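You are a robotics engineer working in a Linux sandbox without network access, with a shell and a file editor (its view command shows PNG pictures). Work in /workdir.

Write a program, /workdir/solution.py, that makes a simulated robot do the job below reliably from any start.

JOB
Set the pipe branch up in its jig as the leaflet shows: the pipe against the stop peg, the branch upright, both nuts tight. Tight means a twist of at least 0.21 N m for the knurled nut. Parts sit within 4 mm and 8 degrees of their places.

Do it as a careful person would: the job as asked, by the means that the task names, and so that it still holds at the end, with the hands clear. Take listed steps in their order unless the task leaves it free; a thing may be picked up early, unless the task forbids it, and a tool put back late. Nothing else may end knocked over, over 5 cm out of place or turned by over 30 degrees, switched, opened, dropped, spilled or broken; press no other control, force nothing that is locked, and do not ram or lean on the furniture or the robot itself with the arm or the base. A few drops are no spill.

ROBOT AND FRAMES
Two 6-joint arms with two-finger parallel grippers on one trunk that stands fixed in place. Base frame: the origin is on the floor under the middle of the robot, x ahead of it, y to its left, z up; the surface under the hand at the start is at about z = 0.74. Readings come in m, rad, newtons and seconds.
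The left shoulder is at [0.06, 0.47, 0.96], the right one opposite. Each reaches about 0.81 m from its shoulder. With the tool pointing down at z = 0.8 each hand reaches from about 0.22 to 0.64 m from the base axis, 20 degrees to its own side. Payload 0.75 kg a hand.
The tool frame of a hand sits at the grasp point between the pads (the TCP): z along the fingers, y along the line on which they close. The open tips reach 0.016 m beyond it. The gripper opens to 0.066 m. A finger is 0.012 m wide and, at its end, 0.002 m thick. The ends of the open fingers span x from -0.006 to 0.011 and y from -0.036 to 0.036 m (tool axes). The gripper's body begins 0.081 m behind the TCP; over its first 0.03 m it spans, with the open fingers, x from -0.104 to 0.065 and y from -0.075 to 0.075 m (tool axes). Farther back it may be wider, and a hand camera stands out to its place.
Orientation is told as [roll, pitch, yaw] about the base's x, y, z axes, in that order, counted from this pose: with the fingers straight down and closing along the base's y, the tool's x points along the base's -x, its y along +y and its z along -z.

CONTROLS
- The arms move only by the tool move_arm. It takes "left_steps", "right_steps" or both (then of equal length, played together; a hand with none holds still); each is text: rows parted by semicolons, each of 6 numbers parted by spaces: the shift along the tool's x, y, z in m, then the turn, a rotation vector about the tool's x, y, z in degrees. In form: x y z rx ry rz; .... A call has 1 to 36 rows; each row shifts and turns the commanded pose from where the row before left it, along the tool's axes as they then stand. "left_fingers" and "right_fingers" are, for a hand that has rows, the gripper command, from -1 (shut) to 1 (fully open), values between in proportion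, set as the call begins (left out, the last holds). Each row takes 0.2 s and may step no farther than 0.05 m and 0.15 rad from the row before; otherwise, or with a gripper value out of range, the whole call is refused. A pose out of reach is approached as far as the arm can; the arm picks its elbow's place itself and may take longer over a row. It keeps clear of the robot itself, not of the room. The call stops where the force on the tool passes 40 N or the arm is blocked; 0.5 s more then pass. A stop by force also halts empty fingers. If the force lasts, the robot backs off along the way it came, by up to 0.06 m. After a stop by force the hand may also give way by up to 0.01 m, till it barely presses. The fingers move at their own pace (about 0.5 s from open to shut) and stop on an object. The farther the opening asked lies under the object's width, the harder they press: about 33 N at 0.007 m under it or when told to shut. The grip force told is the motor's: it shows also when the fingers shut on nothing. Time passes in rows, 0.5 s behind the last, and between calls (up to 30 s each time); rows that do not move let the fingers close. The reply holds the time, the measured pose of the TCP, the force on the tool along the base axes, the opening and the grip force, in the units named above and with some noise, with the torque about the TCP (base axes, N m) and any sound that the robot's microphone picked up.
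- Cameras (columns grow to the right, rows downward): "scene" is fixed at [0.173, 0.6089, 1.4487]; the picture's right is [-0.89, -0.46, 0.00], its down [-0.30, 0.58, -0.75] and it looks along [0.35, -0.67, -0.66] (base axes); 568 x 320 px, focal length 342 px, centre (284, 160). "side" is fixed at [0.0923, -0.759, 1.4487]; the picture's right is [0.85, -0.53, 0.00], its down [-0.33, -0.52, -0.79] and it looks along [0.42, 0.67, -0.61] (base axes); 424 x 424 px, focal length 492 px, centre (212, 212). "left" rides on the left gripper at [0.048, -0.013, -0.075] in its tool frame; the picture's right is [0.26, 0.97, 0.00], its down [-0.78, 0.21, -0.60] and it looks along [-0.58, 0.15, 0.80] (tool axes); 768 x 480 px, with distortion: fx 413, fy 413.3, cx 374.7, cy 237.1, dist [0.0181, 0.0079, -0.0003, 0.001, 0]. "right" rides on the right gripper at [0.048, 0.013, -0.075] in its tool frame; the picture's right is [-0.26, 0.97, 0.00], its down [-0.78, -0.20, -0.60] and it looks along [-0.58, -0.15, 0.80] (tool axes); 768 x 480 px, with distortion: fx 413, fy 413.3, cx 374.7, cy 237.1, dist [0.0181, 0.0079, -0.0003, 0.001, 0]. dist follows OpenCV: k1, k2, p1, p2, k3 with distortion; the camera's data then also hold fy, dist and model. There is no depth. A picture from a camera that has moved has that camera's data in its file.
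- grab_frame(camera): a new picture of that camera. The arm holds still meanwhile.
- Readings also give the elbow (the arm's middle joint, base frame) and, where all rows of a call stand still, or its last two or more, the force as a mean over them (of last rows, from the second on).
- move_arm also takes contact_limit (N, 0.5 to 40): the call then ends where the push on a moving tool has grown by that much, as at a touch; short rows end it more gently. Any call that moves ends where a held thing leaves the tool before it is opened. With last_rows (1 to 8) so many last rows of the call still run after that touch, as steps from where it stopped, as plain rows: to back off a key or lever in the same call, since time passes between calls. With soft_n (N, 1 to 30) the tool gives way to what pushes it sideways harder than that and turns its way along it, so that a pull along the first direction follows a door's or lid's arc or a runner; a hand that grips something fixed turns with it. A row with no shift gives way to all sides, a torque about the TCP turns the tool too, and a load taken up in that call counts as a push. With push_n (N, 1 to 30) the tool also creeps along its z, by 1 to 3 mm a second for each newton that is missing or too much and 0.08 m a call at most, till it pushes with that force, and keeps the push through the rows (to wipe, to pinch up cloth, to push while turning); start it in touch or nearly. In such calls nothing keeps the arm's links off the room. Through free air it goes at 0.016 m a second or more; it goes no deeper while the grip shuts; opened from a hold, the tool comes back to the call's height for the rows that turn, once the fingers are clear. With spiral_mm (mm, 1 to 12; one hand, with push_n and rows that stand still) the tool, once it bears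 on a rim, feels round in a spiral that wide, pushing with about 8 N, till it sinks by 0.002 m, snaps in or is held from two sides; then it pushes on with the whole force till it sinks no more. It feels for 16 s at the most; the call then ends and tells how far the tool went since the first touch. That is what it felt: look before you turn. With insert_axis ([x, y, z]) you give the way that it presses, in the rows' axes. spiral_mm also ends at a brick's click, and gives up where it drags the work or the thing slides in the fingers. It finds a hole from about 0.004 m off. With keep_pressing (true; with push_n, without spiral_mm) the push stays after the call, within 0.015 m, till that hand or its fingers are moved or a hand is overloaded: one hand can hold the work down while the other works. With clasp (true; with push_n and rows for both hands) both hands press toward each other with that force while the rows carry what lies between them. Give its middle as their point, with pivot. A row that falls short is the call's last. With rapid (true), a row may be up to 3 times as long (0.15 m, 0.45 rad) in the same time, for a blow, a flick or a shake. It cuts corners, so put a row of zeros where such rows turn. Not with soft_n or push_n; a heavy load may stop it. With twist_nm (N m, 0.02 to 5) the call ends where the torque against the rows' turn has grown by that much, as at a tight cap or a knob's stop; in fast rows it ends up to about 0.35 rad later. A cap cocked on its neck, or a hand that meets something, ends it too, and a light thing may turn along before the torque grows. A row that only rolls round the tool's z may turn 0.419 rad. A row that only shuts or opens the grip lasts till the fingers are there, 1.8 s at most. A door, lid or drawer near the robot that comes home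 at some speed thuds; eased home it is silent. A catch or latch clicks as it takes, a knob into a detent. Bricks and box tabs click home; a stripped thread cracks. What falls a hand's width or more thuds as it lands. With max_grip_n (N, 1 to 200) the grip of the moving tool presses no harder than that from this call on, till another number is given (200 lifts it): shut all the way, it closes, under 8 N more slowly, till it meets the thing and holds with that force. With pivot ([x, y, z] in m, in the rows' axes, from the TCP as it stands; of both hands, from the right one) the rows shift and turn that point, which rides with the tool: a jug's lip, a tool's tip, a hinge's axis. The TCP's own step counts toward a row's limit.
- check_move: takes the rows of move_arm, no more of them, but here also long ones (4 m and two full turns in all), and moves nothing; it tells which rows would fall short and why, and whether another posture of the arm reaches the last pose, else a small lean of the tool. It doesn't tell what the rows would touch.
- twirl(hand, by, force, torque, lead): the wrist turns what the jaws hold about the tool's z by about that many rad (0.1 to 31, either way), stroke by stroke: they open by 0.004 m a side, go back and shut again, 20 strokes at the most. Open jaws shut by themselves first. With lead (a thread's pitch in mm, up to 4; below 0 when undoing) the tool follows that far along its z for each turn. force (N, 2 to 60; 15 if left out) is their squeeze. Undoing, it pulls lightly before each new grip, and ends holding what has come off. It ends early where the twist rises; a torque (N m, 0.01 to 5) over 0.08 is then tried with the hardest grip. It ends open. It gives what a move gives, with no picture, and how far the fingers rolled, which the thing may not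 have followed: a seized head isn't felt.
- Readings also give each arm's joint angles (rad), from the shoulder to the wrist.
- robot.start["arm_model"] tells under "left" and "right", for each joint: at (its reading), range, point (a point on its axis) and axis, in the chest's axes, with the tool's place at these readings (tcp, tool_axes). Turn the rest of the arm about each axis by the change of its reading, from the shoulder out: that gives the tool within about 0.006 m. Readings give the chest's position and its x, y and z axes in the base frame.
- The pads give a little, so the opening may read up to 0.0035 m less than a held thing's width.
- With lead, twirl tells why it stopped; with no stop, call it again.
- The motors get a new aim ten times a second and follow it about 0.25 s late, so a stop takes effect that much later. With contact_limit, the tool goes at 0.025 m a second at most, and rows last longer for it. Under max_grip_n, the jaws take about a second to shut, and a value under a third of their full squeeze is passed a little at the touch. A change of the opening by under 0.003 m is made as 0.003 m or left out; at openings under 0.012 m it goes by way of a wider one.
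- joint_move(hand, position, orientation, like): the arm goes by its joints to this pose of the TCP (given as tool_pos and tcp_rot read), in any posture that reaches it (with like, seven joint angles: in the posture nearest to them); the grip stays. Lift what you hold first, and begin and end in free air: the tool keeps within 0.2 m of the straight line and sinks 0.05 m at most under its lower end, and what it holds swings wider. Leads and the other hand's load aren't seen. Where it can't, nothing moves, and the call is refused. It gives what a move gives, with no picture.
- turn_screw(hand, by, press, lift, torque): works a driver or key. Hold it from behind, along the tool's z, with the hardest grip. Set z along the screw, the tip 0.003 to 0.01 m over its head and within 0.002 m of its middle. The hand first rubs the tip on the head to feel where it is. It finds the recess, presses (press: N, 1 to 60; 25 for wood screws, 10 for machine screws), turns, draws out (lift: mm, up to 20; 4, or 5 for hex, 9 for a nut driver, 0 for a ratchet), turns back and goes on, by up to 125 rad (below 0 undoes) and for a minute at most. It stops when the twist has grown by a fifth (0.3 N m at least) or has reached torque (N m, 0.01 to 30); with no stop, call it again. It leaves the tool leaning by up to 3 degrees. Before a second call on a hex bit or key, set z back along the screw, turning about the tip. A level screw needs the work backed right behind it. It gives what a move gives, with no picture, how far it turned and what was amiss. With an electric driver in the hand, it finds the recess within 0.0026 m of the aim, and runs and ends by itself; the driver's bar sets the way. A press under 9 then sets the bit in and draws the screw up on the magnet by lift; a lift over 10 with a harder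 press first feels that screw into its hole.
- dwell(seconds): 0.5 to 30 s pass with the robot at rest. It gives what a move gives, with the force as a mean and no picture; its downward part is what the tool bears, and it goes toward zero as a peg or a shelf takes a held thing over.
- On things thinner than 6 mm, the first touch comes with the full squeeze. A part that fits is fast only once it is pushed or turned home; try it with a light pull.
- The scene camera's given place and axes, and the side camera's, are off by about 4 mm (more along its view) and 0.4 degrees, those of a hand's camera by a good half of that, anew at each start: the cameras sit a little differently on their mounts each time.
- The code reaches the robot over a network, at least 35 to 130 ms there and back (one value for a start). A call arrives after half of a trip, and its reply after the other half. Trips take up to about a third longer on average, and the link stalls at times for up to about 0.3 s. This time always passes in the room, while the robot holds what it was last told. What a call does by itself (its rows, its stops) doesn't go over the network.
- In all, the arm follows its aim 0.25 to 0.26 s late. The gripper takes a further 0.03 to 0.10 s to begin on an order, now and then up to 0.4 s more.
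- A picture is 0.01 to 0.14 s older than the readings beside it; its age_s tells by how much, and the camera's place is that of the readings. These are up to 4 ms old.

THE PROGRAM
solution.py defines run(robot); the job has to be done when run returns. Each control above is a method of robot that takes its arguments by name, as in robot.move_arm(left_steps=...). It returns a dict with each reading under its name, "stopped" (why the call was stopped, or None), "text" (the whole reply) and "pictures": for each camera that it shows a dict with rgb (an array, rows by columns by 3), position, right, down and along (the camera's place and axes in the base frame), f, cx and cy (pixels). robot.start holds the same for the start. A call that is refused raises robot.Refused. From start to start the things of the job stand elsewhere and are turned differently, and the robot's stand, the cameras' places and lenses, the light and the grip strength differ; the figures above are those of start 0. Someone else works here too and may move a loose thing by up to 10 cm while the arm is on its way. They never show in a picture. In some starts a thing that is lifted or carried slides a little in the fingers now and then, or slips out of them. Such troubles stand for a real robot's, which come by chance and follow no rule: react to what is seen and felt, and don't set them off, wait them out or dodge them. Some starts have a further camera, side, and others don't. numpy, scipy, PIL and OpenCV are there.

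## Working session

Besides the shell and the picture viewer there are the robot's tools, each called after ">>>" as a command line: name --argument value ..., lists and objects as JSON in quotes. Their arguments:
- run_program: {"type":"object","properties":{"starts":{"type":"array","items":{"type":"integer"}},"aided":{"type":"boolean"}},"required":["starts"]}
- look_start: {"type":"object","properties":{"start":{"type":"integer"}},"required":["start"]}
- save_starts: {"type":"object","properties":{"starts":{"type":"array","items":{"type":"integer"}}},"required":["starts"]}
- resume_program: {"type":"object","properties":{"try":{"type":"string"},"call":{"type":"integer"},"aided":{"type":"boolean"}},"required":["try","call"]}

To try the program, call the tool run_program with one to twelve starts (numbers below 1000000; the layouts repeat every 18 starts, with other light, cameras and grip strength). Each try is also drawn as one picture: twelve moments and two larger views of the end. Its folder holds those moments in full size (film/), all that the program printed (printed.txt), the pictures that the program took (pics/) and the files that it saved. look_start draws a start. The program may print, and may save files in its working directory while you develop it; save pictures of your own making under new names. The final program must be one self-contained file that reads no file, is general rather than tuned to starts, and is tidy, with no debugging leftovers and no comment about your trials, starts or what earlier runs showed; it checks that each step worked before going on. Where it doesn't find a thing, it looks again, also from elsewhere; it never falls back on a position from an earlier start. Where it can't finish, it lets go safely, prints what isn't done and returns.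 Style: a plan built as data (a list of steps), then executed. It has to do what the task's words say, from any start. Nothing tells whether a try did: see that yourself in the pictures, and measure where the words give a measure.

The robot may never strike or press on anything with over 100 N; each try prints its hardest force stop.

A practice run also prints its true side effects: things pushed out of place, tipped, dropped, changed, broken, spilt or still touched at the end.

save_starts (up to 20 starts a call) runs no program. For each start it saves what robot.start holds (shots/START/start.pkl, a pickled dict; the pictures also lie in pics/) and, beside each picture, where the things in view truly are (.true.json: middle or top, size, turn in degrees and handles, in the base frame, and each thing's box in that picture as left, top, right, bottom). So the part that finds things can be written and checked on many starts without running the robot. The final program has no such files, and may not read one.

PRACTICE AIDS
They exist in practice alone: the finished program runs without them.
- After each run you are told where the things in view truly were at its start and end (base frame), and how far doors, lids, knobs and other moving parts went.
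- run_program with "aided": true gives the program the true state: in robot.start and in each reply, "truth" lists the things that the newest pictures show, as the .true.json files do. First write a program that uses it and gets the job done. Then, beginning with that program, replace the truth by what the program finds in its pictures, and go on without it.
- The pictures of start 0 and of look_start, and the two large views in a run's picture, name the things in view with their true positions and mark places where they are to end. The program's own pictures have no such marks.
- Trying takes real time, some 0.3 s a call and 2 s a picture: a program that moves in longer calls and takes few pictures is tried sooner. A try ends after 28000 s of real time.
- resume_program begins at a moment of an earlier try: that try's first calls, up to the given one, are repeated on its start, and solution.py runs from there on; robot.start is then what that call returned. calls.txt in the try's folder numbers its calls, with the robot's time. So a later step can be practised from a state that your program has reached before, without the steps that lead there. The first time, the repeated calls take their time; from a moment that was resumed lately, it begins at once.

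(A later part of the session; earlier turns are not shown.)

```bash
cd /workdir; cat src/00_head.py src/10_shapes.py src/18_hand.py src/20_things.py
```

```text
"""Set the pipe branch up in its jig.

Lengths are in metres (drawings in millimetres), angles in radians, poses are
4 x 4 matrices in the base frame unless a name says otherwise.
"""
from contextlib import suppress
from dataclasses import dataclass
from functools import cached_property
from itertools import product, takewhile

import cv2
import numpy as np
from scipy.spatial import ConvexHull
from scipy.spatial.transform import Rotation

MM = 0.001
DEG = np.pi / 180
UP = np.array([0.0, 0.0, 1.0])


# ---------------------------------------------------------------- poses

def pose(rot=None, pos=(0, 0, 0)):
    out = np.eye(4)
    if rot is not None:
        out[:3, :3] = rot
    out[:3, 3] = pos
    return out


def shift(x=0.0, y=0.0, z=0.0):
    return pose(pos=(x, y, z))


def turn(vector):
    return pose(cv2.Rodrigues(np.asarray(vector, float))[0])


def rot_x(angle):
    return turn((angle, 0, 0))


def rot_y(angle):
    return turn((0, angle, 0))


def rot_z(angle):
    return turn((0, 0, angle))


def about(point, angle):
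    """A turn about the upright through a point."""
    return shift(*point) @ rot_z(angle) @ shift(*-point)


def inverse(a):
    return pose(a[:3, :3].T, -a[:3, :3].T @ a[:3, 3])


def carry(a, points):
    return np.asarray(points, float) @ a[:3, :3].T + a[:3, 3]


def nudge(step):
    """The pose of a small step: three shifts, then a rotation vector."""
    return shift(*step[:3]) @ turn(step[3:])


def step_of(a):
    return np.r_[a[:3, 3], Rotation.from_matrix(a[:3, :3]).as_rotvec()]


def adjoint(a):
    """Takes a small step in the frame a to the same motion in a's parent frame."""
    out = np.zeros((6, 6))
    out[:3, :3] = out[3:, 3:] = a[:3, :3]
    out[:3, 3:] = np.cross(a[:3, 3], a[:3, :3].T).T
    return out


def some(points, count):
    """At most so many of the points, always the same ones."""
    return np.random.default_rng(0).permutation(points)[:count]


def unit(v):
    return v / np.maximum(np.linalg.norm(v, axis=-1, keepdims=True), 1e-12)


def wrap(angle, period=2 * np.pi):
    return (angle + period / 2) % period - period / 2


def lean(a):
    """How far the z axis of a pose leans from the vertical."""
    return np.arccos(np.clip(a[2, 2], -1, 1))


def heading(a):
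    return np.arctan2(a[1, 0] - a[0, 1], a[0, 0] + a[1, 1])


# ---------------------------------------------------------------- solids

def polygon_distance(corners, points):
    """Signed distance of plane points from a polygon, below zero inside."""
    a, side = corners, np.roll(corners, -1, 0) - corners
    dx, dy = points[:, :1] - a[:, 0], points[:, 1:] - a[:, 1]
    t = np.clip((dx * side[:, 0] + dy * side[:, 1]) / (side ** 2).sum(1), 0, 1)
    gap = np.hypot(dx - t * side[:, 0], dy - t * side[:, 1]).min(1)
    crossed = ((dy >= 0) != (dy >= side[:, 1])) & ((dx * side[:, 1] < dy * side[:, 0]) == (side[:, 1] > 0))
    return np.where(crossed.sum(1) % 2 == 1, -gap, gap)


def line_points(a, b):
    count = int(np.linalg.norm(b - a) / MM + 0.63) + 1
    return a + np.outer((np.arange(count) + 0.5) / count, b - a), np.tile(unit(b - a), (count, 1))


def loop_points(place, radius):
    """Points and tangents of the closed curve place(angle)."""
    count = int(2 * np.pi * radius / (0.7 * MM)) + 6
    angle = np.arange(count) * 2 * np.pi / count
    return place(angle), unit(place(angle + 0.01) - place(angle - 0.01))


def ring_points(radius, z):
    return loop_points(lambda a: np.c_[radius * np.cos(a), radius * np.sin(a), z + 0 * a], radius)


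class Lathe:
    """A profile of (radius, height) corners, listed anticlockwise, turned about z."""

    def __init__(self, profile, at=np.eye(4), rings=None):
        self.profile, self.at = np.array(profile, float) * MM, at
        self.rings = range(len(profile)) if rings is None else rings
        radius, z = self.profile[:, 0].max(), self.profile[:, 1]
        self.box = np.array([[-radius, -radius, z.min()], [radius, radius, z.max()]])
        self.section = self.profile.copy()
        self.section[self.profile[:, 0] == 0, 0] = -radius

    def distance(self, p):
        return polygon_distance(self.section, np.c_[np.hypot(p[:, 0], p[:, 1]), p[:, 2]])

    def creases(self):
        return [ring_points(*self.profile[k]) for k in self.rings if self.profile[k, 0] > 0]

    def outlines(self, eye):
        out = []
        for (r0, z0), (r1, z1) in zip(self.profile, np.roll(self.profile, -1, 0)):
            if z1 - z0 < 1.9 * MM or r0 == 0:
                continue
            cosine = (r0 + (r1 - r0) * (eye[2] - z0) / (z1 - z0)) / max(np.hypot(eye[0], eye[1]), 1e-9)
            if abs(cosine) < 0.95:
                for angle in np.arctan2(eye[1], eye[0]) + np.arccos(cosine) * np.array([-1, 1]):
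                    way = np.array([np.cos(angle), np.sin(angle), 0])
                    out.append(line_points(r0 * way + z0 * UP, r1 * way + z1 * UP))
        return out


class Prism:
    """A polygon in x and z, drawn out along y to both sides."""

    def __init__(self, corners, thickness, at=np.eye(4)):
        self.corners, self.half, self.at = np.array(corners, float) * MM, thickness * MM / 2, at
        self.box = np.insert([self.corners.min(0), self.corners.max(0)], 1, [-self.half, self.half], axis=1)

    def distance(self, p):
        flat, deep = polygon_distance(self.corners, p[:, ::2]), np.abs(p[:, 1]) - self.half
        return np.minimum(np.maximum(flat, deep), 0) + np.hypot(np.maximum(flat, 0), np.maximum(deep, 0))

    def creases(self):
        near, far = (np.insert(self.corners, 1, y, axis=1) for y in (-self.half, self.half))
        pairs = ((near, np.roll(near, -1, 0)), (far, np.roll(far, -1, 0)), (near, far))
        return [line_points(a, b) for starts, ends in pairs for a, b in zip(starts, ends)]

    def outlines(self, eye):
        return []


class Hull:
    """The convex hull of some corners; only the listed pairs of them count as edges."""

    def __init__(self, corners, edges=(), at=np.eye(4)):
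        self.corners, self.edges, self.at = np.array(corners, float) * MM, edges, at
        self.faces = np.unique(ConvexHull(self.corners).equations.round(7), axis=0)
        self.box = np.array([self.corners.min(0), self.corners.max(0)])

    def distance(self, p):
        return (p @ self.faces[:, :3].T + self.faces[:, 3]).max(1)

    def creases(self):
        return [line_points(self.corners[a], self.corners[b]) for a, b in self.edges]

    def outlines(self, eye):
        return []


def at_mm(x=0.0, y=0.0, z=0.0):
    return shift(x * MM, y * MM, z * MM)


def rod(radius, low, high, at=np.eye(4), rings=None):
    return Lathe([(0, low), (radius, low), (radius, high), (0, high)], at, rings)


def brick(x0, x1, y0, y1, z0, z1):
    return Prism([(x0, z0), (x1, z0), (x1, z1), (x0, z1)], y1 - y0, at_mm(y=(y0 + y1) / 2))


class Shape:
    """Solids less their bores, with the edges by which a camera knows them, true to within the roughness."""

    def __init__(self, solids, bores=(), curves=(), roughness=0.15):
        self.solids, self.bores, self.roughness = solids, bores, roughness * MM
        self.creases = list(curves) + [(carry(s.at, p), t @ s.at[:3, :3].T)
                                       for s in (*solids, *bores) for p, t in s.creases()]
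        corners = np.vstack([carry(s.at, list(product(*s.box.T))) for s in solids])
        self.box = np.array([corners.min(0), corners.max(0)])
        self.corners = np.array(list(product(*self.box.T)))
        self.middle = self.box.mean(0)
        self.radius = np.linalg.norm(self.box[1] - self.middle)

    def bored(self, p):
        """How deep points lie in a bore."""
        depth = np.full(len(p), -np.inf)
        for bore in self.bores:
            local = carry(inverse(bore.at), p)
            near = ((local > bore.box[0] - MM) & (local < bore.box[1] + MM)).all(1)
            if near.any():
                inside = bore.box[1, 0] - np.hypot(local[near, 0], local[near, 1])
                depth[near] = np.maximum(depth[near], inside)
        return depth

    def distance(self, p):
        whole = np.min([s.distance(carry(inverse(s.at), p)) for s in self.solids], axis=0)
        return np.maximum(whole, self.bored(p))

    def lattice(self, step, margin=0.0):
        """Points on a grid through the shape's box, and their distances from the shape."""
        low, high = self.box[0] - margin, self.box[1] + margin
        axes = [np.linspace(a, b, int((b - a) / step) + 2) for a, b in zip(low, high)]
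        points = np.stack(np.meshgrid(*axes), -1).reshape(-1, 3)
        return points, self.distance(points)

    @cached_property
    def skin(self):
        points, distance = self.lattice(2 * MM)
        return points[(distance < 0.3 * MM) & (distance > -2 * MM)]

    @cached_property
    def halo(self):
        points, distance = self.lattice(4 * MM, 12 * MM)
        return points[(distance > 7 * MM) & (distance < 12 * MM)]

    def edges(self, eye):
        """Points, tangents and the number of the edge that each belongs to."""
        edges = self.creases + [(carry(s.at, p), t @ s.at[:3, :3].T) for s in self.solids
                                for p, t in s.outlines(carry(inverse(s.at), eye))]
        number = np.concatenate([np.full(len(p), k) for k, (p, _) in enumerate(edges)])
        return np.vstack([p for p, _ in edges]), np.vstack([t for _, t in edges]), number

    def hides(self, points, eye):
        """Which points the shape hides from the eye."""
        hidden = np.zeros(len(points), bool)
        share = np.r_[0.01, 0.03, np.linspace(0.06, 0.97, 12)]
        for solid in self.solids:
            back = inverse(solid.at)
            start = carry(back, points)
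            way = carry(back, eye) - start + 1e-12
            low, high = (solid.box[0] - start) / way, (solid.box[1] - start) / way
            enter = np.maximum(np.minimum(low, high).max(1), 0)
            leave = np.minimum(np.maximum(low, high).min(1), 1)
            rays = np.flatnonzero((leave > enter + 0.002) & ~hidden)
            if len(rays):
                t = enter[rays, None] + (leave - enter)[rays, None] * share
                probe = (start[rays, None] + t[..., None] * way[rays, None]).reshape(-1, 3)
                inside = solid.distance(probe) < -0.12 * MM
                if self.bores and inside.any():
                    inside[inside] = self.bored(carry(solid.at, probe[inside])) < -0.12 * MM
                hidden[rays] = inside.reshape(t.shape).any(1)
        return hidden


# ---------------------------------------------------------------- the hand

WIDEST = 66 * MM
PINCH = at_mm(3.0, 0, 9.5)      # the middle of what the pads grip, in the tool frame


def finger_tips(opening):
    """The ends of both fingers, with the edges that the hand's camera sees sharply."""
    corners = [(9.2, 0, 15.8), (-0.8, 0, 15.8), (9.2, 1.7, 15.8), (-0.8, 1.7, 15.8),
               (17, 4.4, -25), (17, 20.7, -25), (-15.2, 4, -25), (-15.2, 20.7, -25)]
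    return Shape([Hull([(x, side * (y + opening / MM / 2 - 0.1), z) for x, y, z in corners],
                       [(0, 1), (0, 4), (2, 5), (1, 6)]) for side in (1, -1)])


def finger_hulls(opening):
    """Convex solids that together enclose both fingers."""
    wedge = [(x, y, 15.8) for x in (9.2, -0.8) for y in (0, 1.7)] + list(product((19.9, -20.5), (5.7, 27.7), [-40]))
    knuckle = [(18.3 + 10.3 * np.cos(a), y, -49.6 + 10.3 * np.sin(a))
               for a in np.arange(12) * np.pi / 6 for y in (5.8, 26)]
    root = list(product((-26, 21), (6, 26), (-40, -80)))
    return [Hull([(x, side * (y + opening / MM / 2), z) for x, y, z in corners])
            for side in (1, -1) for corners in (wedge, knuckle, root)]


def box_points(xs, ys, zs, step):
    points, distance = Shape([brick(*xs, *ys, *zs)]).lattice(step * MM)
    return points[distance > -0.1 * MM]


def finger_points(opening):
    """Points on the ends of both fingers."""
    points = []
    for back in (0, 4, 8, 14, 20, 28, 36, 46, 56, 66, 78):
        share = min(back / 56, 1)
        for x, y, side in product(np.linspace(-4 - 17 * share, 9.5 + 17 * share, 3 + back // 14),
                                  (5 * share, 2 + 26 * share), (1, -1)):
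            points.append((x, side * (y + opening / MM / 2), 16 - back))
    return np.array(points) * MM


# The gripper's rail, camera, bracket and wrist.
HAND_POINTS = np.vstack([box_points((-31, 28), (-75, 75), (-105, -77), 19),
                         box_points((28, 66), (-36, 36), (-105, -70), 18),
                         box_points((-104, -50), (-22, 22), (-135, -88), 23),
                         box_points((-35, 35), (-35, 35), (-200, -130), 35)])


# ---------------------------------------------------------------- the jig and its parts
# The world frame lies on the table under the middle of the clamped pipe, with the pipe along y.

PLATE_TOP = 16
DOWEL_X, DOWEL_Y = 36.15, 98
STUD_X, STUD_Y, STUD_TOP = 36.15, 60, PLATE_TOP + 91.1
HEEL_X, HEEL_TOP = 68.1, PLATE_TOP + 62.4
PEG_Y = -128.55
PIPE_RADIUS = 21.2
PIPE_AXIS = PLATE_TOP + 41.9


def jig_shape():
    def on_plate(x, y):
        return at_mm(x, y, PLATE_TOP)

    solids = [brick(-58, 85.8, -154.9, 154.9, 0, PLATE_TOP)]
    dowel = [(0, 0), (3.8, 0), (3.8, 11.7), (2.65, 15.1), (0, 15.1)]
    stud = [(0, 0), (3.8, 0), (3.8, 89.5), (3.1, 91.1), (0, 91.1)]
    heel = [(0, 0), (7.85, 0), (7.85, 62.3), (3, 62.3), (3, 73.7), (1.5, 76), (0, 76)]
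    for end in (-1, 1):
        solids += [Lathe(stud, on_plate(STUD_X, end * STUD_Y), rings=[1, 3]),
                   Lathe(heel, on_plate(HEEL_X, end * STUD_Y), rings=[1, 2, 5])]
        for side in (-1, 1):
            solids += [Lathe(dowel, on_plate(side * DOWEL_X, end * DOWEL_Y), rings=[1, 3]),
                       rod(5.2, 0, 1.3, on_plate(13.9 + side * 59.9, end * 142.9), rings=[2])]
    return Shape(solids, [rod(5.9, 0, PLATE_TOP, at_mm(y=PEG_Y), rings=[2])])


def vee_shape():
    half = [(46.1, 0), (46.1, 9.7), (26.15, 9.7), (26.15, 34), (22.1, 34)]
    outline = half + [(0, 11.9)] + [(-x, z) for x, z in half[::-1]]
    return Shape([Prism(outline, 24)], [rod(4.3, 0, 9.7, at_mm(x)) for x in (-DOWEL_X, DOWEL_X)])


def strap_shape():
    return Shape([brick(-45.5, 45.5, -11, 11, 0, 9.8)],
                 [rod(4.55, 0, 9.8, at_mm(2.5)), rod(3.5, 0, 9.8, at_mm(34.5))])


def cut_curve(radius, pipe_axis):
    """Where an upright cylinder meets the top of the pipe, which lies along x at that height."""
    r, big = radius * MM, PIPE_RADIUS * MM
    return loop_points(lambda a: np.c_[r * np.cos(a), r * np.sin(a),
                                       pipe_axis * MM + np.sqrt(big ** 2 - (r * np.sin(a)) ** 2)], r)


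def pipe_shape():
    along_x = rot_y(np.pi / 2)
    mouths = [ring_points(19 * MM, end * 120 * MM) for end in (-1, 1)]
    curves = [(carry(along_x, p), carry(along_x, t)) for p, t in mouths] + [cut_curve(10, 0)]
    return Shape([rod(PIPE_RADIUS, -120, 120, along_x)], curves=curves)


SADDLE_AXIS = -12.4


def saddle_shape():
    profile = [(7.9, 0), (17, 0), (17, 29.6), (16, 30.6), (11.9, 30.6), (10.9, 29.6), (10.9, 18), (7.9, 18)]
    mouth = rod(PIPE_RADIUS - 0.2, -20, 20, at_mm(z=SADDLE_AXIS) @ rot_y(np.pi / 2), rings=[])
    return Shape([Lathe(profile, rings=[3, 4, 5])], [mouth], [cut_curve(17, SADDLE_AXIS)])


def flange_shape():
    profile = [(10.9, 0), (16, 0), (16, 8), (29, 8), (29, 18), (7.8, 18), (7.8, 12), (10.9, 12)]
    return Shape([Lathe(profile)], [rod(2.75, 8, 18, rot_z(a * DEG) @ at_mm(22.4)) for a in (45, 135, 225, 315)])


def peg_shape():
    profile = [(0, 0), (4.2, 0), (5.8, 1.6), (5.8, 14), (8, 14), (8, 61.1), (7.1, 62), (0, 62)]
    return Shape([Lathe(profile, rings=[1, 2, 4, 6])])


def branch_shape():
    profile = [(7.9, 0), (9.3, 0), (10.5, 1.3), (10.5, 58.7), (9.3, 60), (7.9, 60)]
    return Shape([Lathe(profile, rings=[0, 2, 3, 4, 5])])


def nut_shape():
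    profile = [(4.15, 0), (7.6, 0), (7.6, 6.1), (14.8, 6.1), (14.8, 15.2), (13.9, 16), (4.15, 16)]
    return Shape([Lathe(profile, rings=[0, 1, 2, 3, 5, 6])], roughness=0.3)


JIG = jig_shape()


def turns(count):
    return np.array([rot_z(2 * np.pi * k / count) for k in range(count)])


class Kind:
    """A kind of part.

    twins: the turns that leave it as it was; lookalikes: those that change only its details.
    rests: the ways in which it can lie, the usual one first.
    pinches: (frame whose y is the closing line, width in mm, cost), one for each set of twins.
    """

    def __init__(self, name, shape, tint, twins, rests, pinches, lookalikes=turns(1)):
        self.name, self.shape, self.tint = name, shape, tint
        self.twins, self.lookalikes, self.round = twins, lookalikes, len(twins) > 12
        self.rests = [shift(z=-carry(r, shape.skin)[:, 2].min()) @ r for r in rests]
        ways = [rot_y(angle) @ inverse(PINCH) for angle in np.arange(0, 360, 7.5) * DEG]
        grips = [(frame @ way, width * MM, cost) for frame, width, cost in pinches for way in ways
                 if shape.radius < 0.07 or shape.distance(carry(frame @ way, HAND_POINTS)).min() > 12 * MM]
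        self.grips, self.widths, self.costs = (np.array(column) for column in zip(*grips))

    def misfit(self, a, b):
        """The distance and the angle between two poses, twins counting as the same."""
        distance = np.linalg.norm(carry(a, self.shape.middle) - carry(b, self.shape.middle))
        between = inverse(a) @ b @ self.twins
        cosine = between[:, 2, 2] if self.round else (np.trace(between, axis1=1, axis2=2) - 2) / 2
        return distance, np.arccos(np.clip(cosine.max(), -1, 1))


def across(places, width, headings=(0,), spin=rot_z):
    """Pinches at these places, each (x, z, cost), closing at these headings in degrees."""
    return [(at_mm(x, 0, z) @ spin(angle * DEG), width, cost) for x, z, cost in places for angle in headings]


UPRIGHT, ON_SIDE, ON_HEAD = np.eye(4), rot_x(np.pi / 2), rot_x(np.pi)
ROLLS = np.array([rot_x(angle * DEG) for angle in range(0, 360, 20)])

VEE = Kind("vee block", vee_shape(), "orange", turns(2), [UPRIGHT, ON_SIDE, ON_HEAD],
           across([(0, 24, 0)], 52, [90]) + across([(17, 15, 0.3), (-17, 15, 0.3), (0, 10, 0.6)], 24))
PEG = Kind("stop peg", peg_shape(), "red", turns(24), [UPRIGHT, ON_SIDE, ON_HEAD],
           across([(0, 42, 0), (0, 52, 0.3), (0, 57, 1.5)], 16))
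PIPE = Kind("pipe", pipe_shape(), "grey", turns(2), [UPRIGHT],
            across([(0, 0, 0), (12, 0, 1), (-12, 0, 1)], 42, range(0, 180, 10), rot_x), ROLLS)
SADDLE = Kind("saddle", saddle_shape(), "dark", turns(2), [UPRIGHT, ON_SIDE, ON_HEAD],
              across([(0, 19, 0), (0, 23, 0.5)], 34, range(0, 180, 15)), turns(18)[:9])
STRAP = Kind("strap", strap_shape(), "dark", turns(1), [UPRIGHT, ON_SIDE],
             across([(x, z, abs(x) / 60 + (z - 8) / 3) for x in (-22, -8, 8, 22) for z in (8, 9.5, 11)], 22, (0, 180)),
             turns(2))
NUT = Kind("nut", nut_shape(), "brass", turns(24), [UPRIGHT, ON_HEAD, ON_SIDE],
           across([(0, 11, 0.3), (0, 13, 0)], 30))
BRANCH = Kind("branch pipe", branch_shape(), "dark", turns(24), [UPRIGHT, ON_SIDE],
              across([(0, 40, 0), (0, 50, 0.3), (0, 55, 1.5)], 21))
FLANGE = Kind("flange", flange_shape(), "light", turns(4), [UPRIGHT, ON_HEAD],
              across([(0, 13, 0), (0, 15, 0.4)], 58, range(0, 90, 15)), turns(24)[:6])
```

```bash
cd /workdir; cat src/25_belief.py src/30_vision.py
```

```text
# ---------------------------------------------------------------- what is believed

def doubt(millimetres, degrees, frame=np.eye(4)):
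    """The covariance of a small step, told by its spreads in a frame."""
    sizes = np.r_[np.broadcast_to(millimetres, 3) * MM, np.broadcast_to(degrees, 3) * DEG]
    return adjoint(frame) @ np.diag(sizes ** 2) @ adjoint(frame).T


@dataclass(eq=False)
class Guess:
    """A pose, or six joint offsets, with its place in the belief."""
    value: np.ndarray
    index: slice


class Belief:
    """A Kalman filter over the small errors of all guesses.

    A measured step depends on them through links: pairs of a guess and a 6 x 6 matrix.
    """

    def __init__(self):
        self.guesses = []
        self.cov = np.zeros((0, 0))

    def add(self, value, spread):
        guess = Guess(value, slice(len(self.cov), len(self.cov) + 6))
        self.guesses.append(guess)
        self.cov = np.pad(self.cov, (0, 6))
        self.fade(guess, 0, spread)
        return guess

    def fade(self, guess, kept, spread):
        """Keeps only a share of what is known of a guess's error, and adds new doubt."""
        self.cov[guess.index] *= kept
        self.cov[:, guess.index] *= kept
        self.cov[guess.index, guess.index] += spread

    def reset(self, guess, value, spread):
        guess.value = value
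        self.fade(guess, 0, spread)

    def slope(self, links):
        out = np.zeros((6, len(self.cov)))
        for guess, matrix in links:
            out[:, guess.index] += matrix
        return out

    def spread(self, links):
        slope = self.slope(links)
        return slope @ self.cov @ slope.T

    def learn(self, links, info, pull):
        slope = self.slope(links)
        shared = self.cov @ slope.T
        gain = shared @ np.linalg.inv(np.eye(6) + info @ slope @ shared)
        change = gain @ pull
        self.cov = self.cov - gain @ info @ shared.T
        self.cov = (self.cov + self.cov.T) / 2
        for guess in self.guesses:
            step = change[guess.index]
            guess.value = guess.value + step if guess.value.ndim == 1 else guess.value @ nudge(step)

# ---------------------------------------------------------------- pictures

class Picture:
    """One camera picture, with its lens."""

    def __init__(self, data):
        self.rgb = data["rgb"]
        self.size = np.array(self.rgb.shape[1::-1])
        self.focal = np.array([data["f"], data.get("fy", data["f"])])
        self.centre = np.array([data["cx"], data["cy"]])
        self.dist = np.array(data.get("dist", np.zeros(5)), float)
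        axes = Rotation.from_matrix(np.array([data["right"], data["down"], data["along"]]).T)
        self.told = pose(axes.as_matrix(), data["position"])
        tone = cv2.GaussianBlur(100 * np.sqrt((self.rgb.astype(np.float32) + 12) / 255), (0, 0), 0.8)
        self.slopes = [cv2.Sobel(tone, cv2.CV_32F, *d, scale=1 / 8) for d in ((1, 0), (0, 1))]
        self.grain = float(np.median(np.linalg.norm(self.slopes[0][::4, ::4], axis=2))) + 0.05
        self.fingers = []
        self.open_view = np.ones(self.rgb.shape[:2], np.uint8)

    @cached_property
    def colours(self):
        """Log red and log blue against green, and log brightness."""
        log = np.log(cv2.GaussianBlur(self.rgb.astype(np.float32), (0, 0), 1.0) + 8)
        return np.dstack([log[..., 0] - log[..., 1], log[..., 2] - log[..., 1], log.mean(2)])

    def cover(self, hulls, seen_at):
        """Notes the hand's own fingers, convex solids whose frame lies at seen_at before the camera."""
        for hull in hulls:
            self.fingers.append(hull.faces @ inverse(seen_at))
            p = carry(seen_at, hull.corners)
            pixels = p[:, :2] / np.maximum(p[:, 2:], 3 * MM) * self.focal + self.centre
            cv2.fillConvexPoly(self.open_view, cv2.convexHull(np.rint(pixels).astype(np.int32)), 0)
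        self.open_view = cv2.erode(self.open_view, np.ones((7, 7), np.uint8))

    def sees(self, p):
        """Which points in the camera's frame are in the picture and not behind a finger."""
        seen = self.shows(self.project(p))
        for faces in self.fingers:
            rate = p @ faces[:, :3].T + 1e-12
            reach = (0.6 * MM - faces[:, 3]) / rate
            enter = np.where(rate < 0, reach, 0).max(1)
            leave = np.where(rate > 0, reach, 1).min(1)
            seen &= enter > np.minimum(leave, 1)
        return seen

    def project(self, p):
        """Pixels of points in the camera's frame; far outside where they can't be seen."""
        depth = np.maximum(p[..., 2], 1e-4)
        x, y = p[..., 0] / depth, p[..., 1] / depth
        k1, k2, p1, p2, k3 = self.dist
        r2 = np.minimum(x * x + y * y, 3)
        gain = 1 + r2 * (k1 + r2 * (k2 + r2 * k3))
        u = x * gain + 2 * p1 * x * y + p2 * (r2 + 2 * x * x)
        v = y * gain + 2 * p2 * x * y + p1 * (r2 + 2 * y * y)
        return np.where(p[..., 2:] > 0.01, np.stack([u, v], -1) * self.focal + self.centre, -1e4)

    def shows(self, pixels, border=3):
        return ((pixels > border) & (pixels < self.size - 1 - border)).all(-1)

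    def edge_strength(self, pixels, normals, offsets):
        """How clearly the picture has an edge across each normal, at these offsets along it."""
        across = along = 0
        tangents = normals[:, ::-1] * [1, -1]
        for aside in (-1.3, 0, 1.3):
            at = (pixels + aside * tangents)[:, None] + offsets[:, None] * normals[:, None]
            gx, gy = (cv2.remap(s, at.astype(np.float32), None, cv2.INTER_LINEAR) for s in self.slopes)
            across = across + gx * normals[:, None, :1] + gy * normals[:, None, 1:]
            along = along + gx * tangents[:, None, :1] + gy * tangents[:, None, 1:]
        across, along = (np.linalg.norm(g, axis=2) / (3 * self.grain) for g in (across, along))
        return across, across ** 2 / (across ** 2 + 5 * along ** 2 + 1e-6)


@dataclass
class Trace:
    """The visible edge points of a shape in a picture."""
    points: np.ndarray
    pixels: np.ndarray
    normals: np.ndarray
    edge: np.ndarray
    slope: np.ndarray       # pixels along the normal for a small step of the shape in its own frame


def trace(picture, shape, seen_at, screens=(), spacing=4.0):
    """seen_at is the shape's pose in the camera's frame; screens are (shape, pose) that may hide it."""
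    eye = inverse(seen_at)[:3, 3]
    points, tangents, edge = shape.edges(eye)
    pixels = picture.project(carry(seen_at, points))
    way = (picture.project(carry(seen_at, points + tangents * 1e-4)) - pixels) * 10
    length = np.linalg.norm(way, axis=1)
    keep = picture.shows(pixels) & (length > 0.2)
    count = np.floor(np.cumsum(np.where(keep, length, 0)) / spacing)
    keep = np.flatnonzero(keep & (np.diff(count, prepend=-1) > 0))
    keep = keep[picture.sees(carry(seen_at, points[keep])) & (shape.bored(points[keep]) < 0.1 * MM)]
    for screen, at in ((shape, seen_at), *screens):
        keep = keep[~screen.hides(carry(inverse(at) @ seen_at, points[keep]), inverse(at)[:3, 3])]
    points, pixels, normals = points[keep], pixels[keep], unit(way[keep])[:, ::-1] * [1, -1]
    moved = picture.project(carry(seen_at, points[:, None] + 1e-5 * np.eye(3))) - pixels[:, None]
    pull = (moved * normals[:, None]).sum(2) / 1e-5
    return Trace(points, pixels, normals, edge[keep], np.c_[pull, np.cross(points, pull)])


def edge_peaks(picture, traced, reach):
    """The likeliest edges along each normal: their offsets and how much each counts."""
    offsets = np.arange(-reach - 1, reach + 1.1, 0.5)
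    strength, aligned = picture.edge_strength(traced.pixels, traced.normals, offsets)
    before, here, after = strength[:, :-4], strength[:, 2:-2], strength[:, 4:]
    peak = (here >= strength[:, 1:-3]) & (here > strength[:, 3:-1]) & (here > before) & (here > after)
    offset = offsets[2:-2] + 0.5 * (before - after) / np.minimum(before + after - 2 * here, -1e-6)
    clear = np.maximum(here - 1, 0)
    weight = peak * aligned[:, 2:-2] * clear / (clear + 3)
    best = np.argsort(-weight, axis=1)[:, :min(6, 2 + reach // 3)]
    return np.take_along_axis(np.where(peak, offset, 0), best, 1), np.take_along_axis(weight, best, 1)


@dataclass
class Fit:
    """Where a shape lies in the camera's frame, and how well the picture tells it."""
    at: np.ndarray
    step: np.ndarray        # the step from the guess, in the shape's frame
    info: np.ndarray        # information from the picture about that step, ...
    pull: np.ndarray        # ... and info times the step that the picture alone would take
    support: float          # mean weight of the edges found under the shape's edge points
    count: int
    score: float

    @property
    def good(self):
        return self.count >= 20 and self.support > 0.3


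CLUTTER = 0.12      # the weight of the edges that chance puts near a point
PAR = 0.8           # what a point has to score to speak for a fit


def converge(slope, offset, weight, share, starts, widths):
    """Draws trial steps (in standard deviations) onto the edges through ever narrower windows."""
    steps = starts
    for width in widths:
        miss = offset - (steps @ slope.T)[..., None]
        near = weight * np.exp(-0.5 * (miss / width) ** 2)
        total = near.sum(2)
        aim = (near * offset).sum(2) / (total + 1e-9)
        trust = share * total / (total + CLUTTER) / width ** 2
        info = (slope.T * trust[:, None]) @ slope + np.eye(slope.shape[1])
        steps = np.linalg.solve(info, ((trust * aim) @ slope)[..., None])[..., 0]
    score = (share * (np.log1p(total / CLUTTER) - PAR)).sum(1) - 0.5 * (steps ** 2).sum(1)
    best = score.argmax()
    return steps[best], trust[best], aim[best], total[best], score[best]


def trial_steps(slope, offset, weight, share, start, reach):
    """The most promising of many steps along the directions that move the outline most."""
    _, sizes, ways = np.linalg.svd(slope / np.sqrt(len(slope)), full_matrices=False)
    ways = ways[:4][sizes[:4] > 0.8]
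    if not len(ways):
        return start[None]
    draws = np.random.default_rng(0).normal(size=(min(40 * 5 ** len(ways), 3000), len(ways)))
    steps = start + 1.2 * draws @ ways
    few = np.arange(0, len(slope), 1 + len(slope) // 250)
    width = np.clip(sizes[0] / 5, 1.2, 3)
    grid = np.arange(-reach - 8, reach + 9)
    near = weight[few, None] * np.exp(-0.5 * ((grid[:, None] - offset[few, None]) / width) ** 2)
    table = (share[few, None] * len(slope) / len(few)) * np.log1p(near.max(2) / (2 * CLUTTER))
    column = np.clip(np.rint(steps @ slope[few].T) - grid[0], 0, len(grid) - 1).astype(int)
    score = table[np.arange(len(few)), column].sum(1) - 0.5 * (steps ** 2).sum(1)
    return np.vstack([start, steps[np.argsort(-score)[:11]]])


def fit(picture, shape, guess, spread, screens=(), start=np.zeros(6), rounds=3):
    """Fits a shape to the picture's edges.

    guess is its pose in the camera's frame and spread the covariance
    of the step that may be needed from there; the search begins at the step start.
    """
    values, vectors = np.linalg.eigh(spread)
    root = (vectors * np.sqrt(np.maximum(values, 0)))[:, values > 1e-14]
    step = np.linalg.pinv(root) @ start
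    for number in range(rounds):
        at = guess @ nudge(root @ step)
        traces = trace(picture, shape, at, screens)
        if len(traces.edge) < 8:
            return Fit(guess, np.zeros(6), np.zeros((6, 6)), np.zeros(6), 0.0, 0, 0.0)
        slope = traces.slope @ root
        blur = np.percentile(np.linalg.norm(slope, axis=1), 80)
        fine = np.hypot(0.65, shape.roughness * np.median(np.linalg.norm(traces.slope[:, :3], axis=1)))
        reach = int(np.clip(3 * blur, 1, (42, 5, 1)[min(number, 2)]) + 4 * fine + 0.5)
        offset, weight = edge_peaks(picture, traces, reach)
        share = 1 / (1 + 0.08 * np.bincount(traces.edge)[traces.edge])
        starts, widths = step[None], [1.4 * fine, 1.15 * fine, fine, fine]
        offset = offset + (slope @ step)[:, None]
        if number == 0:
            starts = trial_steps(slope, offset, weight, share, step, reach)
        if number < 2:
            widths = [w for w in (3.0, 2.4, 1.9, 1.5, 1.2) if widths[0] < w < min(blur + 0.5, reach / 4)] + widths
        step, trust, aim, found, score = converge(slope, offset, weight, share, starts, widths)
    weighted = traces.slope.T * trust
    return Fit(guess @ nudge(root @ step), root @ step, weighted @ traces.slope, weighted @ aim,
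               float(np.minimum(found, 1).mean()), len(found), float(score))
```

```bash
cd /workdir; cat src/40_arm.py src/45_view.py
```

```text
# ---------------------------------------------------------------- the arms

UPPER_ARM, ELBOW_BEND, FOREARM, HAND = 0.30585, 11.227 * DEG, 0.3, 0.1998
SHOULDER = np.array([0.06, 0.47, 0.96])
TOOL_DOWN = pose(np.diag([-1.0, 1.0, -1.0]))
JOINTS_LOW = np.array([-0.9, -1.2, 0.52, -2.6, 0.17, -2.97])
JOINTS_HIGH = np.array([1.9, 1.19, 2.75, 2.6, 2.1, 2.97])
OFFSET_SPREAD = np.array([1.0, 0.6, 0.6, 2.5, 1.3, 4.5]) * DEG
SLACK = doubt(0.6, 0.15, at_mm(z=-100))
# Forces on the tool that the joints' friction alone does not explain: a light push, a firm one, and a block.
LIGHT, FIRM, BLOCKED = 5.5, 16, np.array([24, 24, 12])


class Trouble(Exception):
    """Something did not go as planned."""


def leads(q):
    """How far each joint's command leads it while it turns down, and up, against friction and gravity."""
    reach = UPPER_ARM * np.sin(q[1] + ELBOW_BEND) + FOREARM * np.sin(q[1] + q[2]) + 0.1 * np.sin(q[1] + q[2] + q[4])
    return np.array([[-3, -1 - 93 * reach, -14.5, -3.5, -5, -3.5], [3, 18 - 45 * reach, 0.5, 4, 4, 4.5]]) * 1e-3


class Arm:
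    """One arm. Its joints are told as they read, its poses as they truly are in the world."""

    def __init__(self, robot, name, belief, base):
        self.robot, self.name, self.belief, self.base = robot, name, belief, base
        self.sign = 1 if name == "right" else -1
        self.shoulder = SHOULDER * [1, -self.sign, 1]
        self.offsets = belief.add(np.zeros(6), np.diag(OFFSET_SPREAD ** 2))
        self.slack = belief.add(np.eye(4), SLACK)
        self.joints = None
        self.read(robot.start)
        self.aim = self.told
        self.told_mount = inverse(self.told) @ Picture(robot.start["pictures"][name]).told
        self.mount = belief.add(self.told_mount, doubt([2, 2, 3.5], 0.25))
        self.wood = None            # the colour of the table in its camera
        self.calibrated = False
        self.load = None            # the part that the fingers hold, ...
        self.width = WIDEST         # ... and its width between them

    # kinematics

    def frames(self, q):
        """The frames of the six joints and of the tool, in the base frame."""
        s = self.sign
        waist = shift(*self.shoulder) @ rot_z(s * q[0])
        elbow = waist @ rot_y(q[1] + ELBOW_BEND) @ shift(z=UPPER_ARM) @ rot_y(q[2] - ELBOW_BEND - np.pi / 2)
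        wrist = elbow @ shift(FOREARM) @ rot_x(s * q[3])
        tool = wrist @ rot_y(q[4]) @ rot_x(s * q[5]) @ shift(HAND) @ rot_y(np.pi / 2)
        return waist, elbow, wrist, tool

    def forward(self, q):
        return self.frames(q)[-1]

    def jacobian(self, q):
        """The step of the tool, in its own frame, for a small turn of each joint."""
        waist, elbow, wrist, tool = self.frames(q)
        axes = ((waist, 5, self.sign), (waist, 4, 1), (elbow, 4, 1), (wrist, 3, self.sign), (wrist, 4, 1),
                (tool, 5, self.sign))
        return np.array([sign * adjoint(inverse(tool) @ frame)[:, k] for frame, k, sign in axes]).T

    def backward(self, tools):
        """The joints that put the tool at these poses in the base frame; NaN out of reach."""
        rot = tools[..., :3, :3]
        x, y, z = np.moveaxis(tools[..., :3, 3] - HAND * rot[..., 2] - self.shoulder, -1, 0)
        cosine = (x * x + y * y + z * z - UPPER_ARM ** 2 - FOREARM ** 2) / (2 * UPPER_ARM * FOREARM)
        bend = np.arccos(np.where(abs(cosine) <= 1, cosine, np.nan))
        waist = np.arctan2(y, x)
        upper = np.arctan2(np.hypot(x, y), z) - np.arctan2(FOREARM * np.sin(bend), UPPER_ARM + FOREARM * cosine)
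        slope = upper + bend
        along = np.stack([np.sin(slope) * np.cos(waist), np.sin(slope) * np.sin(waist), np.cos(slope)], -1)
        aside = np.stack([-np.sin(waist), np.cos(waist), 0 * waist], -1)
        n = np.stack([along, aside, np.cross(along, aside)], -2) @ rot
        return np.stack([self.sign * waist, upper - ELBOW_BEND, bend + ELBOW_BEND,
                         self.sign * np.arctan2(n[..., 1, 2], -n[..., 2, 2]), np.arccos(np.clip(n[..., 0, 2], -1, 1)),
                         self.sign * np.arctan2(n[..., 0, 1], -n[..., 0, 0])], -1)

    def joints_for(self, hands):
        return self.backward(inverse(self.base.value) @ hands @ inverse(self.slack.value)) - self.offsets.value

    def hand_at(self, joints):
        return self.base.value @ self.forward(joints + self.offsets.value) @ self.slack.value

    @property
    def hand(self):
        return self.hand_at(self.joints)

    def room(self, hands):
        """How far the joints stay inside their working range at these poses; below zero outside."""
        q = self.joints_for(hands)
        return np.nan_to_num(np.minimum(q - JOINTS_LOW, JOINTS_HIGH - q).min(-1), nan=-1)

    # readings

    def read(self, reply):
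        key = self.name + "_"
        rot = Rotation.from_euler("xyz", reply[key + "tcp_rot"]).as_matrix()
        self.told = pose(rot, reply[key + "tool_pos"]) @ TOOL_DOWN
        self.opening = reply[key + "gripper_width"]
        self.force = np.array(reply[key + "force"])
        self.moment = np.array(reply[key + "moment"])
        self.arrive(np.delete(reply[key + "joint angles"], 2))

    @property
    def gripping(self):
        return -5 * MM < self.opening - self.width < 3 * MM

    def arrive(self, joints):
        """Takes on a new posture, in which less is known of the arm's slack."""
        if self.joints is not None:
            kept = np.exp(-np.sqrt(np.abs(joints - self.joints).max() / 0.3))
            self.slack.value = nudge(kept * step_of(self.slack.value))
            self.belief.fade(self.slack, kept, (1 - kept ** 2) * SLACK)
        self.joints = joints

    # motion

    def send(self, path, fingers=None, **options):
        """Commands a path of joints, a row for each; returns why it was stopped, if it was."""
        if np.isnan(path).any():
            raise Trouble("the way is out of reach")
        if fingers is not None:
            options[self.name + "_fingers"] = float(np.clip(2 * fingers / WIDEST - 1, -1, 1))
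        for first in range(0, len(path), 36):
            rows, aim = [], self.aim
            for joints in path[first:first + 36]:
                step = step_of(inverse(aim) @ self.forward(joints))
                row = np.r_[step[:3].round(4), (step[3:] / DEG).round(2)]
                aim = aim @ nudge(row * [1, 1, 1, DEG, DEG, DEG])
                rows.append(" ".join(f"{value:.4f}" for value in row))
            reply = self.robot.move_arm(**{self.name + "_steps": "; ".join(rows)}, **options)
            self.read(reply)
            self.aim = aim
            stopped = reply["stopped"] or ("out of reach" if "out of reach" in reply["text"] else None)
            if stopped:
                self.settle()
                return stopped
        return None

    def settle(self):
        """Gives the arm a known command that keeps it where it is."""
        joints = self.joints + leads(self.joints).mean(0)
        aim, self.aim = self.forward(joints), self.told
        angles = Rotation.from_matrix((aim @ TOOL_DOWN)[:3, :3]).as_euler("xyz")
        try:
            self.read(self.robot.joint_move(hand=self.name, position=aim[:3, 3].tolist(), orientation=angles.tolist(),
                                            like=np.insert(joints, 2, 0).tolist()))
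        except self.robot.Refused:
            return
        self.aim = aim

    def move(self, path, **options):
        stopped = self.send(path, **options)
        if stopped:
            raise Trouble(f"the {self.name} arm was stopped: {stopped}")

    @property
    def command(self):
        return self.backward(self.aim)

    @property
    def lag(self):
        """From the tool to where it is commanded to be."""
        return (self.aim - self.told)[:3, 3]

    def rows_for(self, a, b, pace):
        step = step_of(inverse(self.forward(a)) @ self.forward(b))
        return max(np.linalg.norm(step[:3]) / pace, np.linalg.norm(step[3:]) / min(0.13, 6 * pace + 0.02),
                   np.abs(b - a).max() / 0.2)

    def paced(self, path, pace):
        """Rows that lead the joints along a path, starting and stopping softly, at a pace in metres a row."""
        commands = [self.command]
        lead, moved = self.command - self.joints, np.zeros(6)
        for before, joints in zip([self.joints, *path], path):
            moved = np.clip(moved + joints - before, -0.005, 0.005)
            down, up = leads(joints)
            lead = np.where(moved > 0.003, up, np.where(moved < -0.003, down, np.clip(lead, down, up)))
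            commands.append(joints + lead)
        if np.isnan(commands).any():
            raise Trouble("the way is out of reach")
        length = np.r_[0, np.cumsum([self.rows_for(a, b, pace) + 1e-6 for a, b in zip(commands, commands[1:])])]
        count = int(length[-1] + 2.7)
        steps = np.minimum(np.minimum(np.arange(1, count + 1), np.arange(count, 0, -1) - 0.3) / 2, 1)
        marks = np.cumsum(steps) / steps.sum() * length[-1]
        return np.array([np.interp(marks, length, column) for column in np.array(commands).T]).T

    def path_through(self, stops):
        """Straight in the joints from each posture to the next."""
        return np.vstack([np.linspace(a, b, int(np.abs(b - a).max() / 0.04) + 5)[1:]
                          for a, b in zip([self.joints, *stops], stops)])

    def swing(self, stops, **options):
        self.move(self.paced(self.path_through(stops), 0.035), **options)

    def path_along(self, goals):
        """Straight in the world from each pose of the hand to the next."""
        hands = []
        for start, goal in zip([self.hand, *goals], goals):
            step = step_of(inverse(start) @ goal)
            count = int(max(np.linalg.norm(step[:3]) / 0.004, np.linalg.norm(step[3:]) / 0.03)) + 1
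            hands += [start @ nudge(step * (k + 1) / count) for k in range(count)]
        return self.joints_for(np.array(hands))

    def glide(self, *goals, pace=0.015, **options):
        self.move(self.paced(self.path_along(goals), pace), **options)

    def circle(self, hand, axis, first, last, fingers, pace=0.015, **options):
        """Sets the fingers, then takes a pose of the hand round an upright axis from one angle to another."""
        angles = np.linspace(first, last, int(abs(last - first) / 0.04) + 2)[1:]
        path = self.paced(self.joints_for(np.array([about(axis, angle) @ hand for angle in angles])), pace)
        return self.send(np.vstack([self.command, self.command, path]), fingers, **options)

    def arc(self, key):
        """The way that a point of the hand takes, for each metre of rise, when the shoulder alone lifts it."""
        out = carry(self.told, key) - self.shoulder
        return np.r_[-out[:2] * out[2] / (out[:2] @ out[:2]), 1]

    def inch(self, way, twist=np.zeros(3), key=np.zeros(3), dip=0.0):
        """Shifts the command slowly along the base axes and turns it about a point of the hand.

        A dip is made with the shoulder alone, so that no other joint breaks loose with a jerk.
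        """
        count = int(max(np.linalg.norm(way - dip * UP) / (1.2 * MM), np.linalg.norm(twist) / 0.006)) + 1
        point, shares = carry(self.aim, key), np.arange(1, count + 1) / count
        path = self.backward(np.array([shift(*(point + t * way)) @ turn(t * twist) @ shift(*-point) @ self.aim
                                       for t in shares]))
        path[:, 1] += shares * dip / np.hypot(*(point - self.shoulder)[:2])
        self.move(path)

    def stir(self, radius):
        """Takes the command once round a level circle, and back to its middle."""
        angles = np.linspace(0, 2.5 * np.pi, 21)[1:]
        reach = radius * np.minimum(np.minimum(np.arange(1, 21), np.arange(19, -1, -1)) / 3, 1)
        self.move(self.backward(np.array([shift(r * np.cos(a), r * np.sin(a)) @ self.aim
                                          for r, a in zip(reach, angles)])))

    def creep(self, goal, key, back, within):
        """Brings the hand down to a pose in small steps, on a line that leads back from it.

        The point key of the hand is kept on that line. Tells whether nothing was in the way.
        """
        slant = back / back[2]
        for _ in range(24):
            hand = self.hand
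            error = carry(goal, key) - carry(hand, key)
            height = max(-error[2], 0)
            aside = (error - error[2] * slant) * [1, 1, 0]
            twist = step_of(goal @ inverse(hand))[3:]
            twist *= np.linalg.norm(twist) > (1.2 if height > 4 * MM else 2.5) * DEG
            if np.linalg.norm(aside) < within and height < within + 0.5 * MM:
                break
            if (np.r_[np.abs(self.force[:2]), self.force[2]] > BLOCKED).any():
                return False
            on_line = np.linalg.norm(aside) < 2 * within + 0.06 * height
            dip = min(0.75 * height + 0.3 * MM, 8 * MM) * on_line * (height > within)
            aside *= np.linalg.norm(aside) > 0.7 * within
            self.inch(0.9 * aside - dip * (slant - self.arc(key)), 0.6 * twist, key, dip)
        return True

    def set_fingers(self, opening):
        self.move([self.command] * 4, fingers=opening)


# ---------------------------------------------------------------- looking

FIT_TRUST = 0.4     # neighbouring edge points share their errors


class View:
    """A picture from a hand's camera, with the posture in which it was taken."""

    def __init__(self, arm, data):
        self.arm, self.opening = arm, arm.opening
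        self.picture = Picture(data)
        self.joints = arm.backward(self.picture.told @ inverse(arm.told_mount))
        self.picture.cover(finger_hulls(arm.opening), inverse(arm.mount.value))
        self.resume()

    def resume(self):
        """Makes this the view that the belief about the arm speaks of."""
        self.arm.arrive(self.joints)
        self.camera = self.arm.hand @ self.arm.mount.value
        return self

    def links(self, place):
        """How the errors of the arm make a thing at this place in the world seem to move."""
        arm, back = self.arm, inverse(place)
        joints = self.joints + arm.offsets.value
        tool = arm.base.value @ arm.forward(joints)
        return [(arm.base, -adjoint(back @ arm.base.value)),
                (arm.offsets, -adjoint(back @ tool) @ arm.jacobian(joints)),
                (arm.slack, -adjoint(back @ tool @ arm.slack.value)),
                (arm.mount, -adjoint(back @ self.camera))]

    def match(self, shape, seen_at, spread, screens=(), tries=1):
        """Fits a shape within a spread, from other starts too while the fit is poor."""
        back = inverse(self.camera)
        screens = [(other, back @ at) for other, at in screens]
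        rng = np.random.default_rng(tries)
        best = fit(self.picture, shape, seen_at, spread, screens)
        for _ in range(tries - 1):
            if best.support > 0.5:
                break
            start = rng.multivariate_normal(np.zeros(6), spread, check_valid="ignore")
            best = max(best, fit(self.picture, shape, seen_at, spread, screens, start), key=lambda f: f.score)
        return best

    def learn(self, links, found):
        if found.good:
            self.arm.belief.learn(links, FIT_TRUST * found.info, FIT_TRUST * found.pull)
            self.camera = self.arm.hand @ self.arm.mount.value
        return found

    def check_mount(self):
        """Learns from the fingers' edges how the camera sits on the hand."""
        mount = self.arm.mount
        links = [(mount, -adjoint(mount.value))]
        hulls, self.picture.fingers = self.picture.fingers, []
        found = self.match(finger_tips(self.opening), inverse(mount.value), self.arm.belief.spread(links))
        self.picture.fingers = hulls
        return self.learn(links, found)

    def check_jig(self, screens=(), tries=1):
        """Learns from the jig where the camera is."""
        links = self.links(np.eye(4))
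        return self.learn(links, self.match(JIG, inverse(self.camera), self.arm.belief.spread(links), screens, tries))

    def discover_jig(self, start):
        """Moves the guesses by a first, long step to the jig, without growing surer of them."""
        belief = self.arm.belief
        unsure, links = belief.cov, self.links(np.eye(4))
        found = self.learn(links, fit(self.picture, JIG, inverse(self.camera), belief.spread(links), start=start))
        belief.cov = unsure
        return found

    def check_part(self, part, screens=(), tries=1):
        """Learns where a part is, on the table or in this hand."""
        if part is self.arm.load:
            seen_at = inverse(self.arm.mount.value) @ part.guess.value
            links = [(part.guess, np.eye(6)), (self.arm.mount, -adjoint(inverse(seen_at)))]
        else:
            seen_at = inverse(self.camera) @ part.at
            links = [(part.guess, np.eye(6)), *self.links(part.at)]
        return self.learn(links, self.match(part.kind.shape, seen_at, self.arm.belief.spread(links), screens, tries))

    def try_pose(self, shape, at, spread, screens=()):
        """Fits a shape near a pose and learns nothing."""
        return self.match(shape, inverse(self.camera) @ at, spread + self.arm.belief.spread(self.links(at)), screens)
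```

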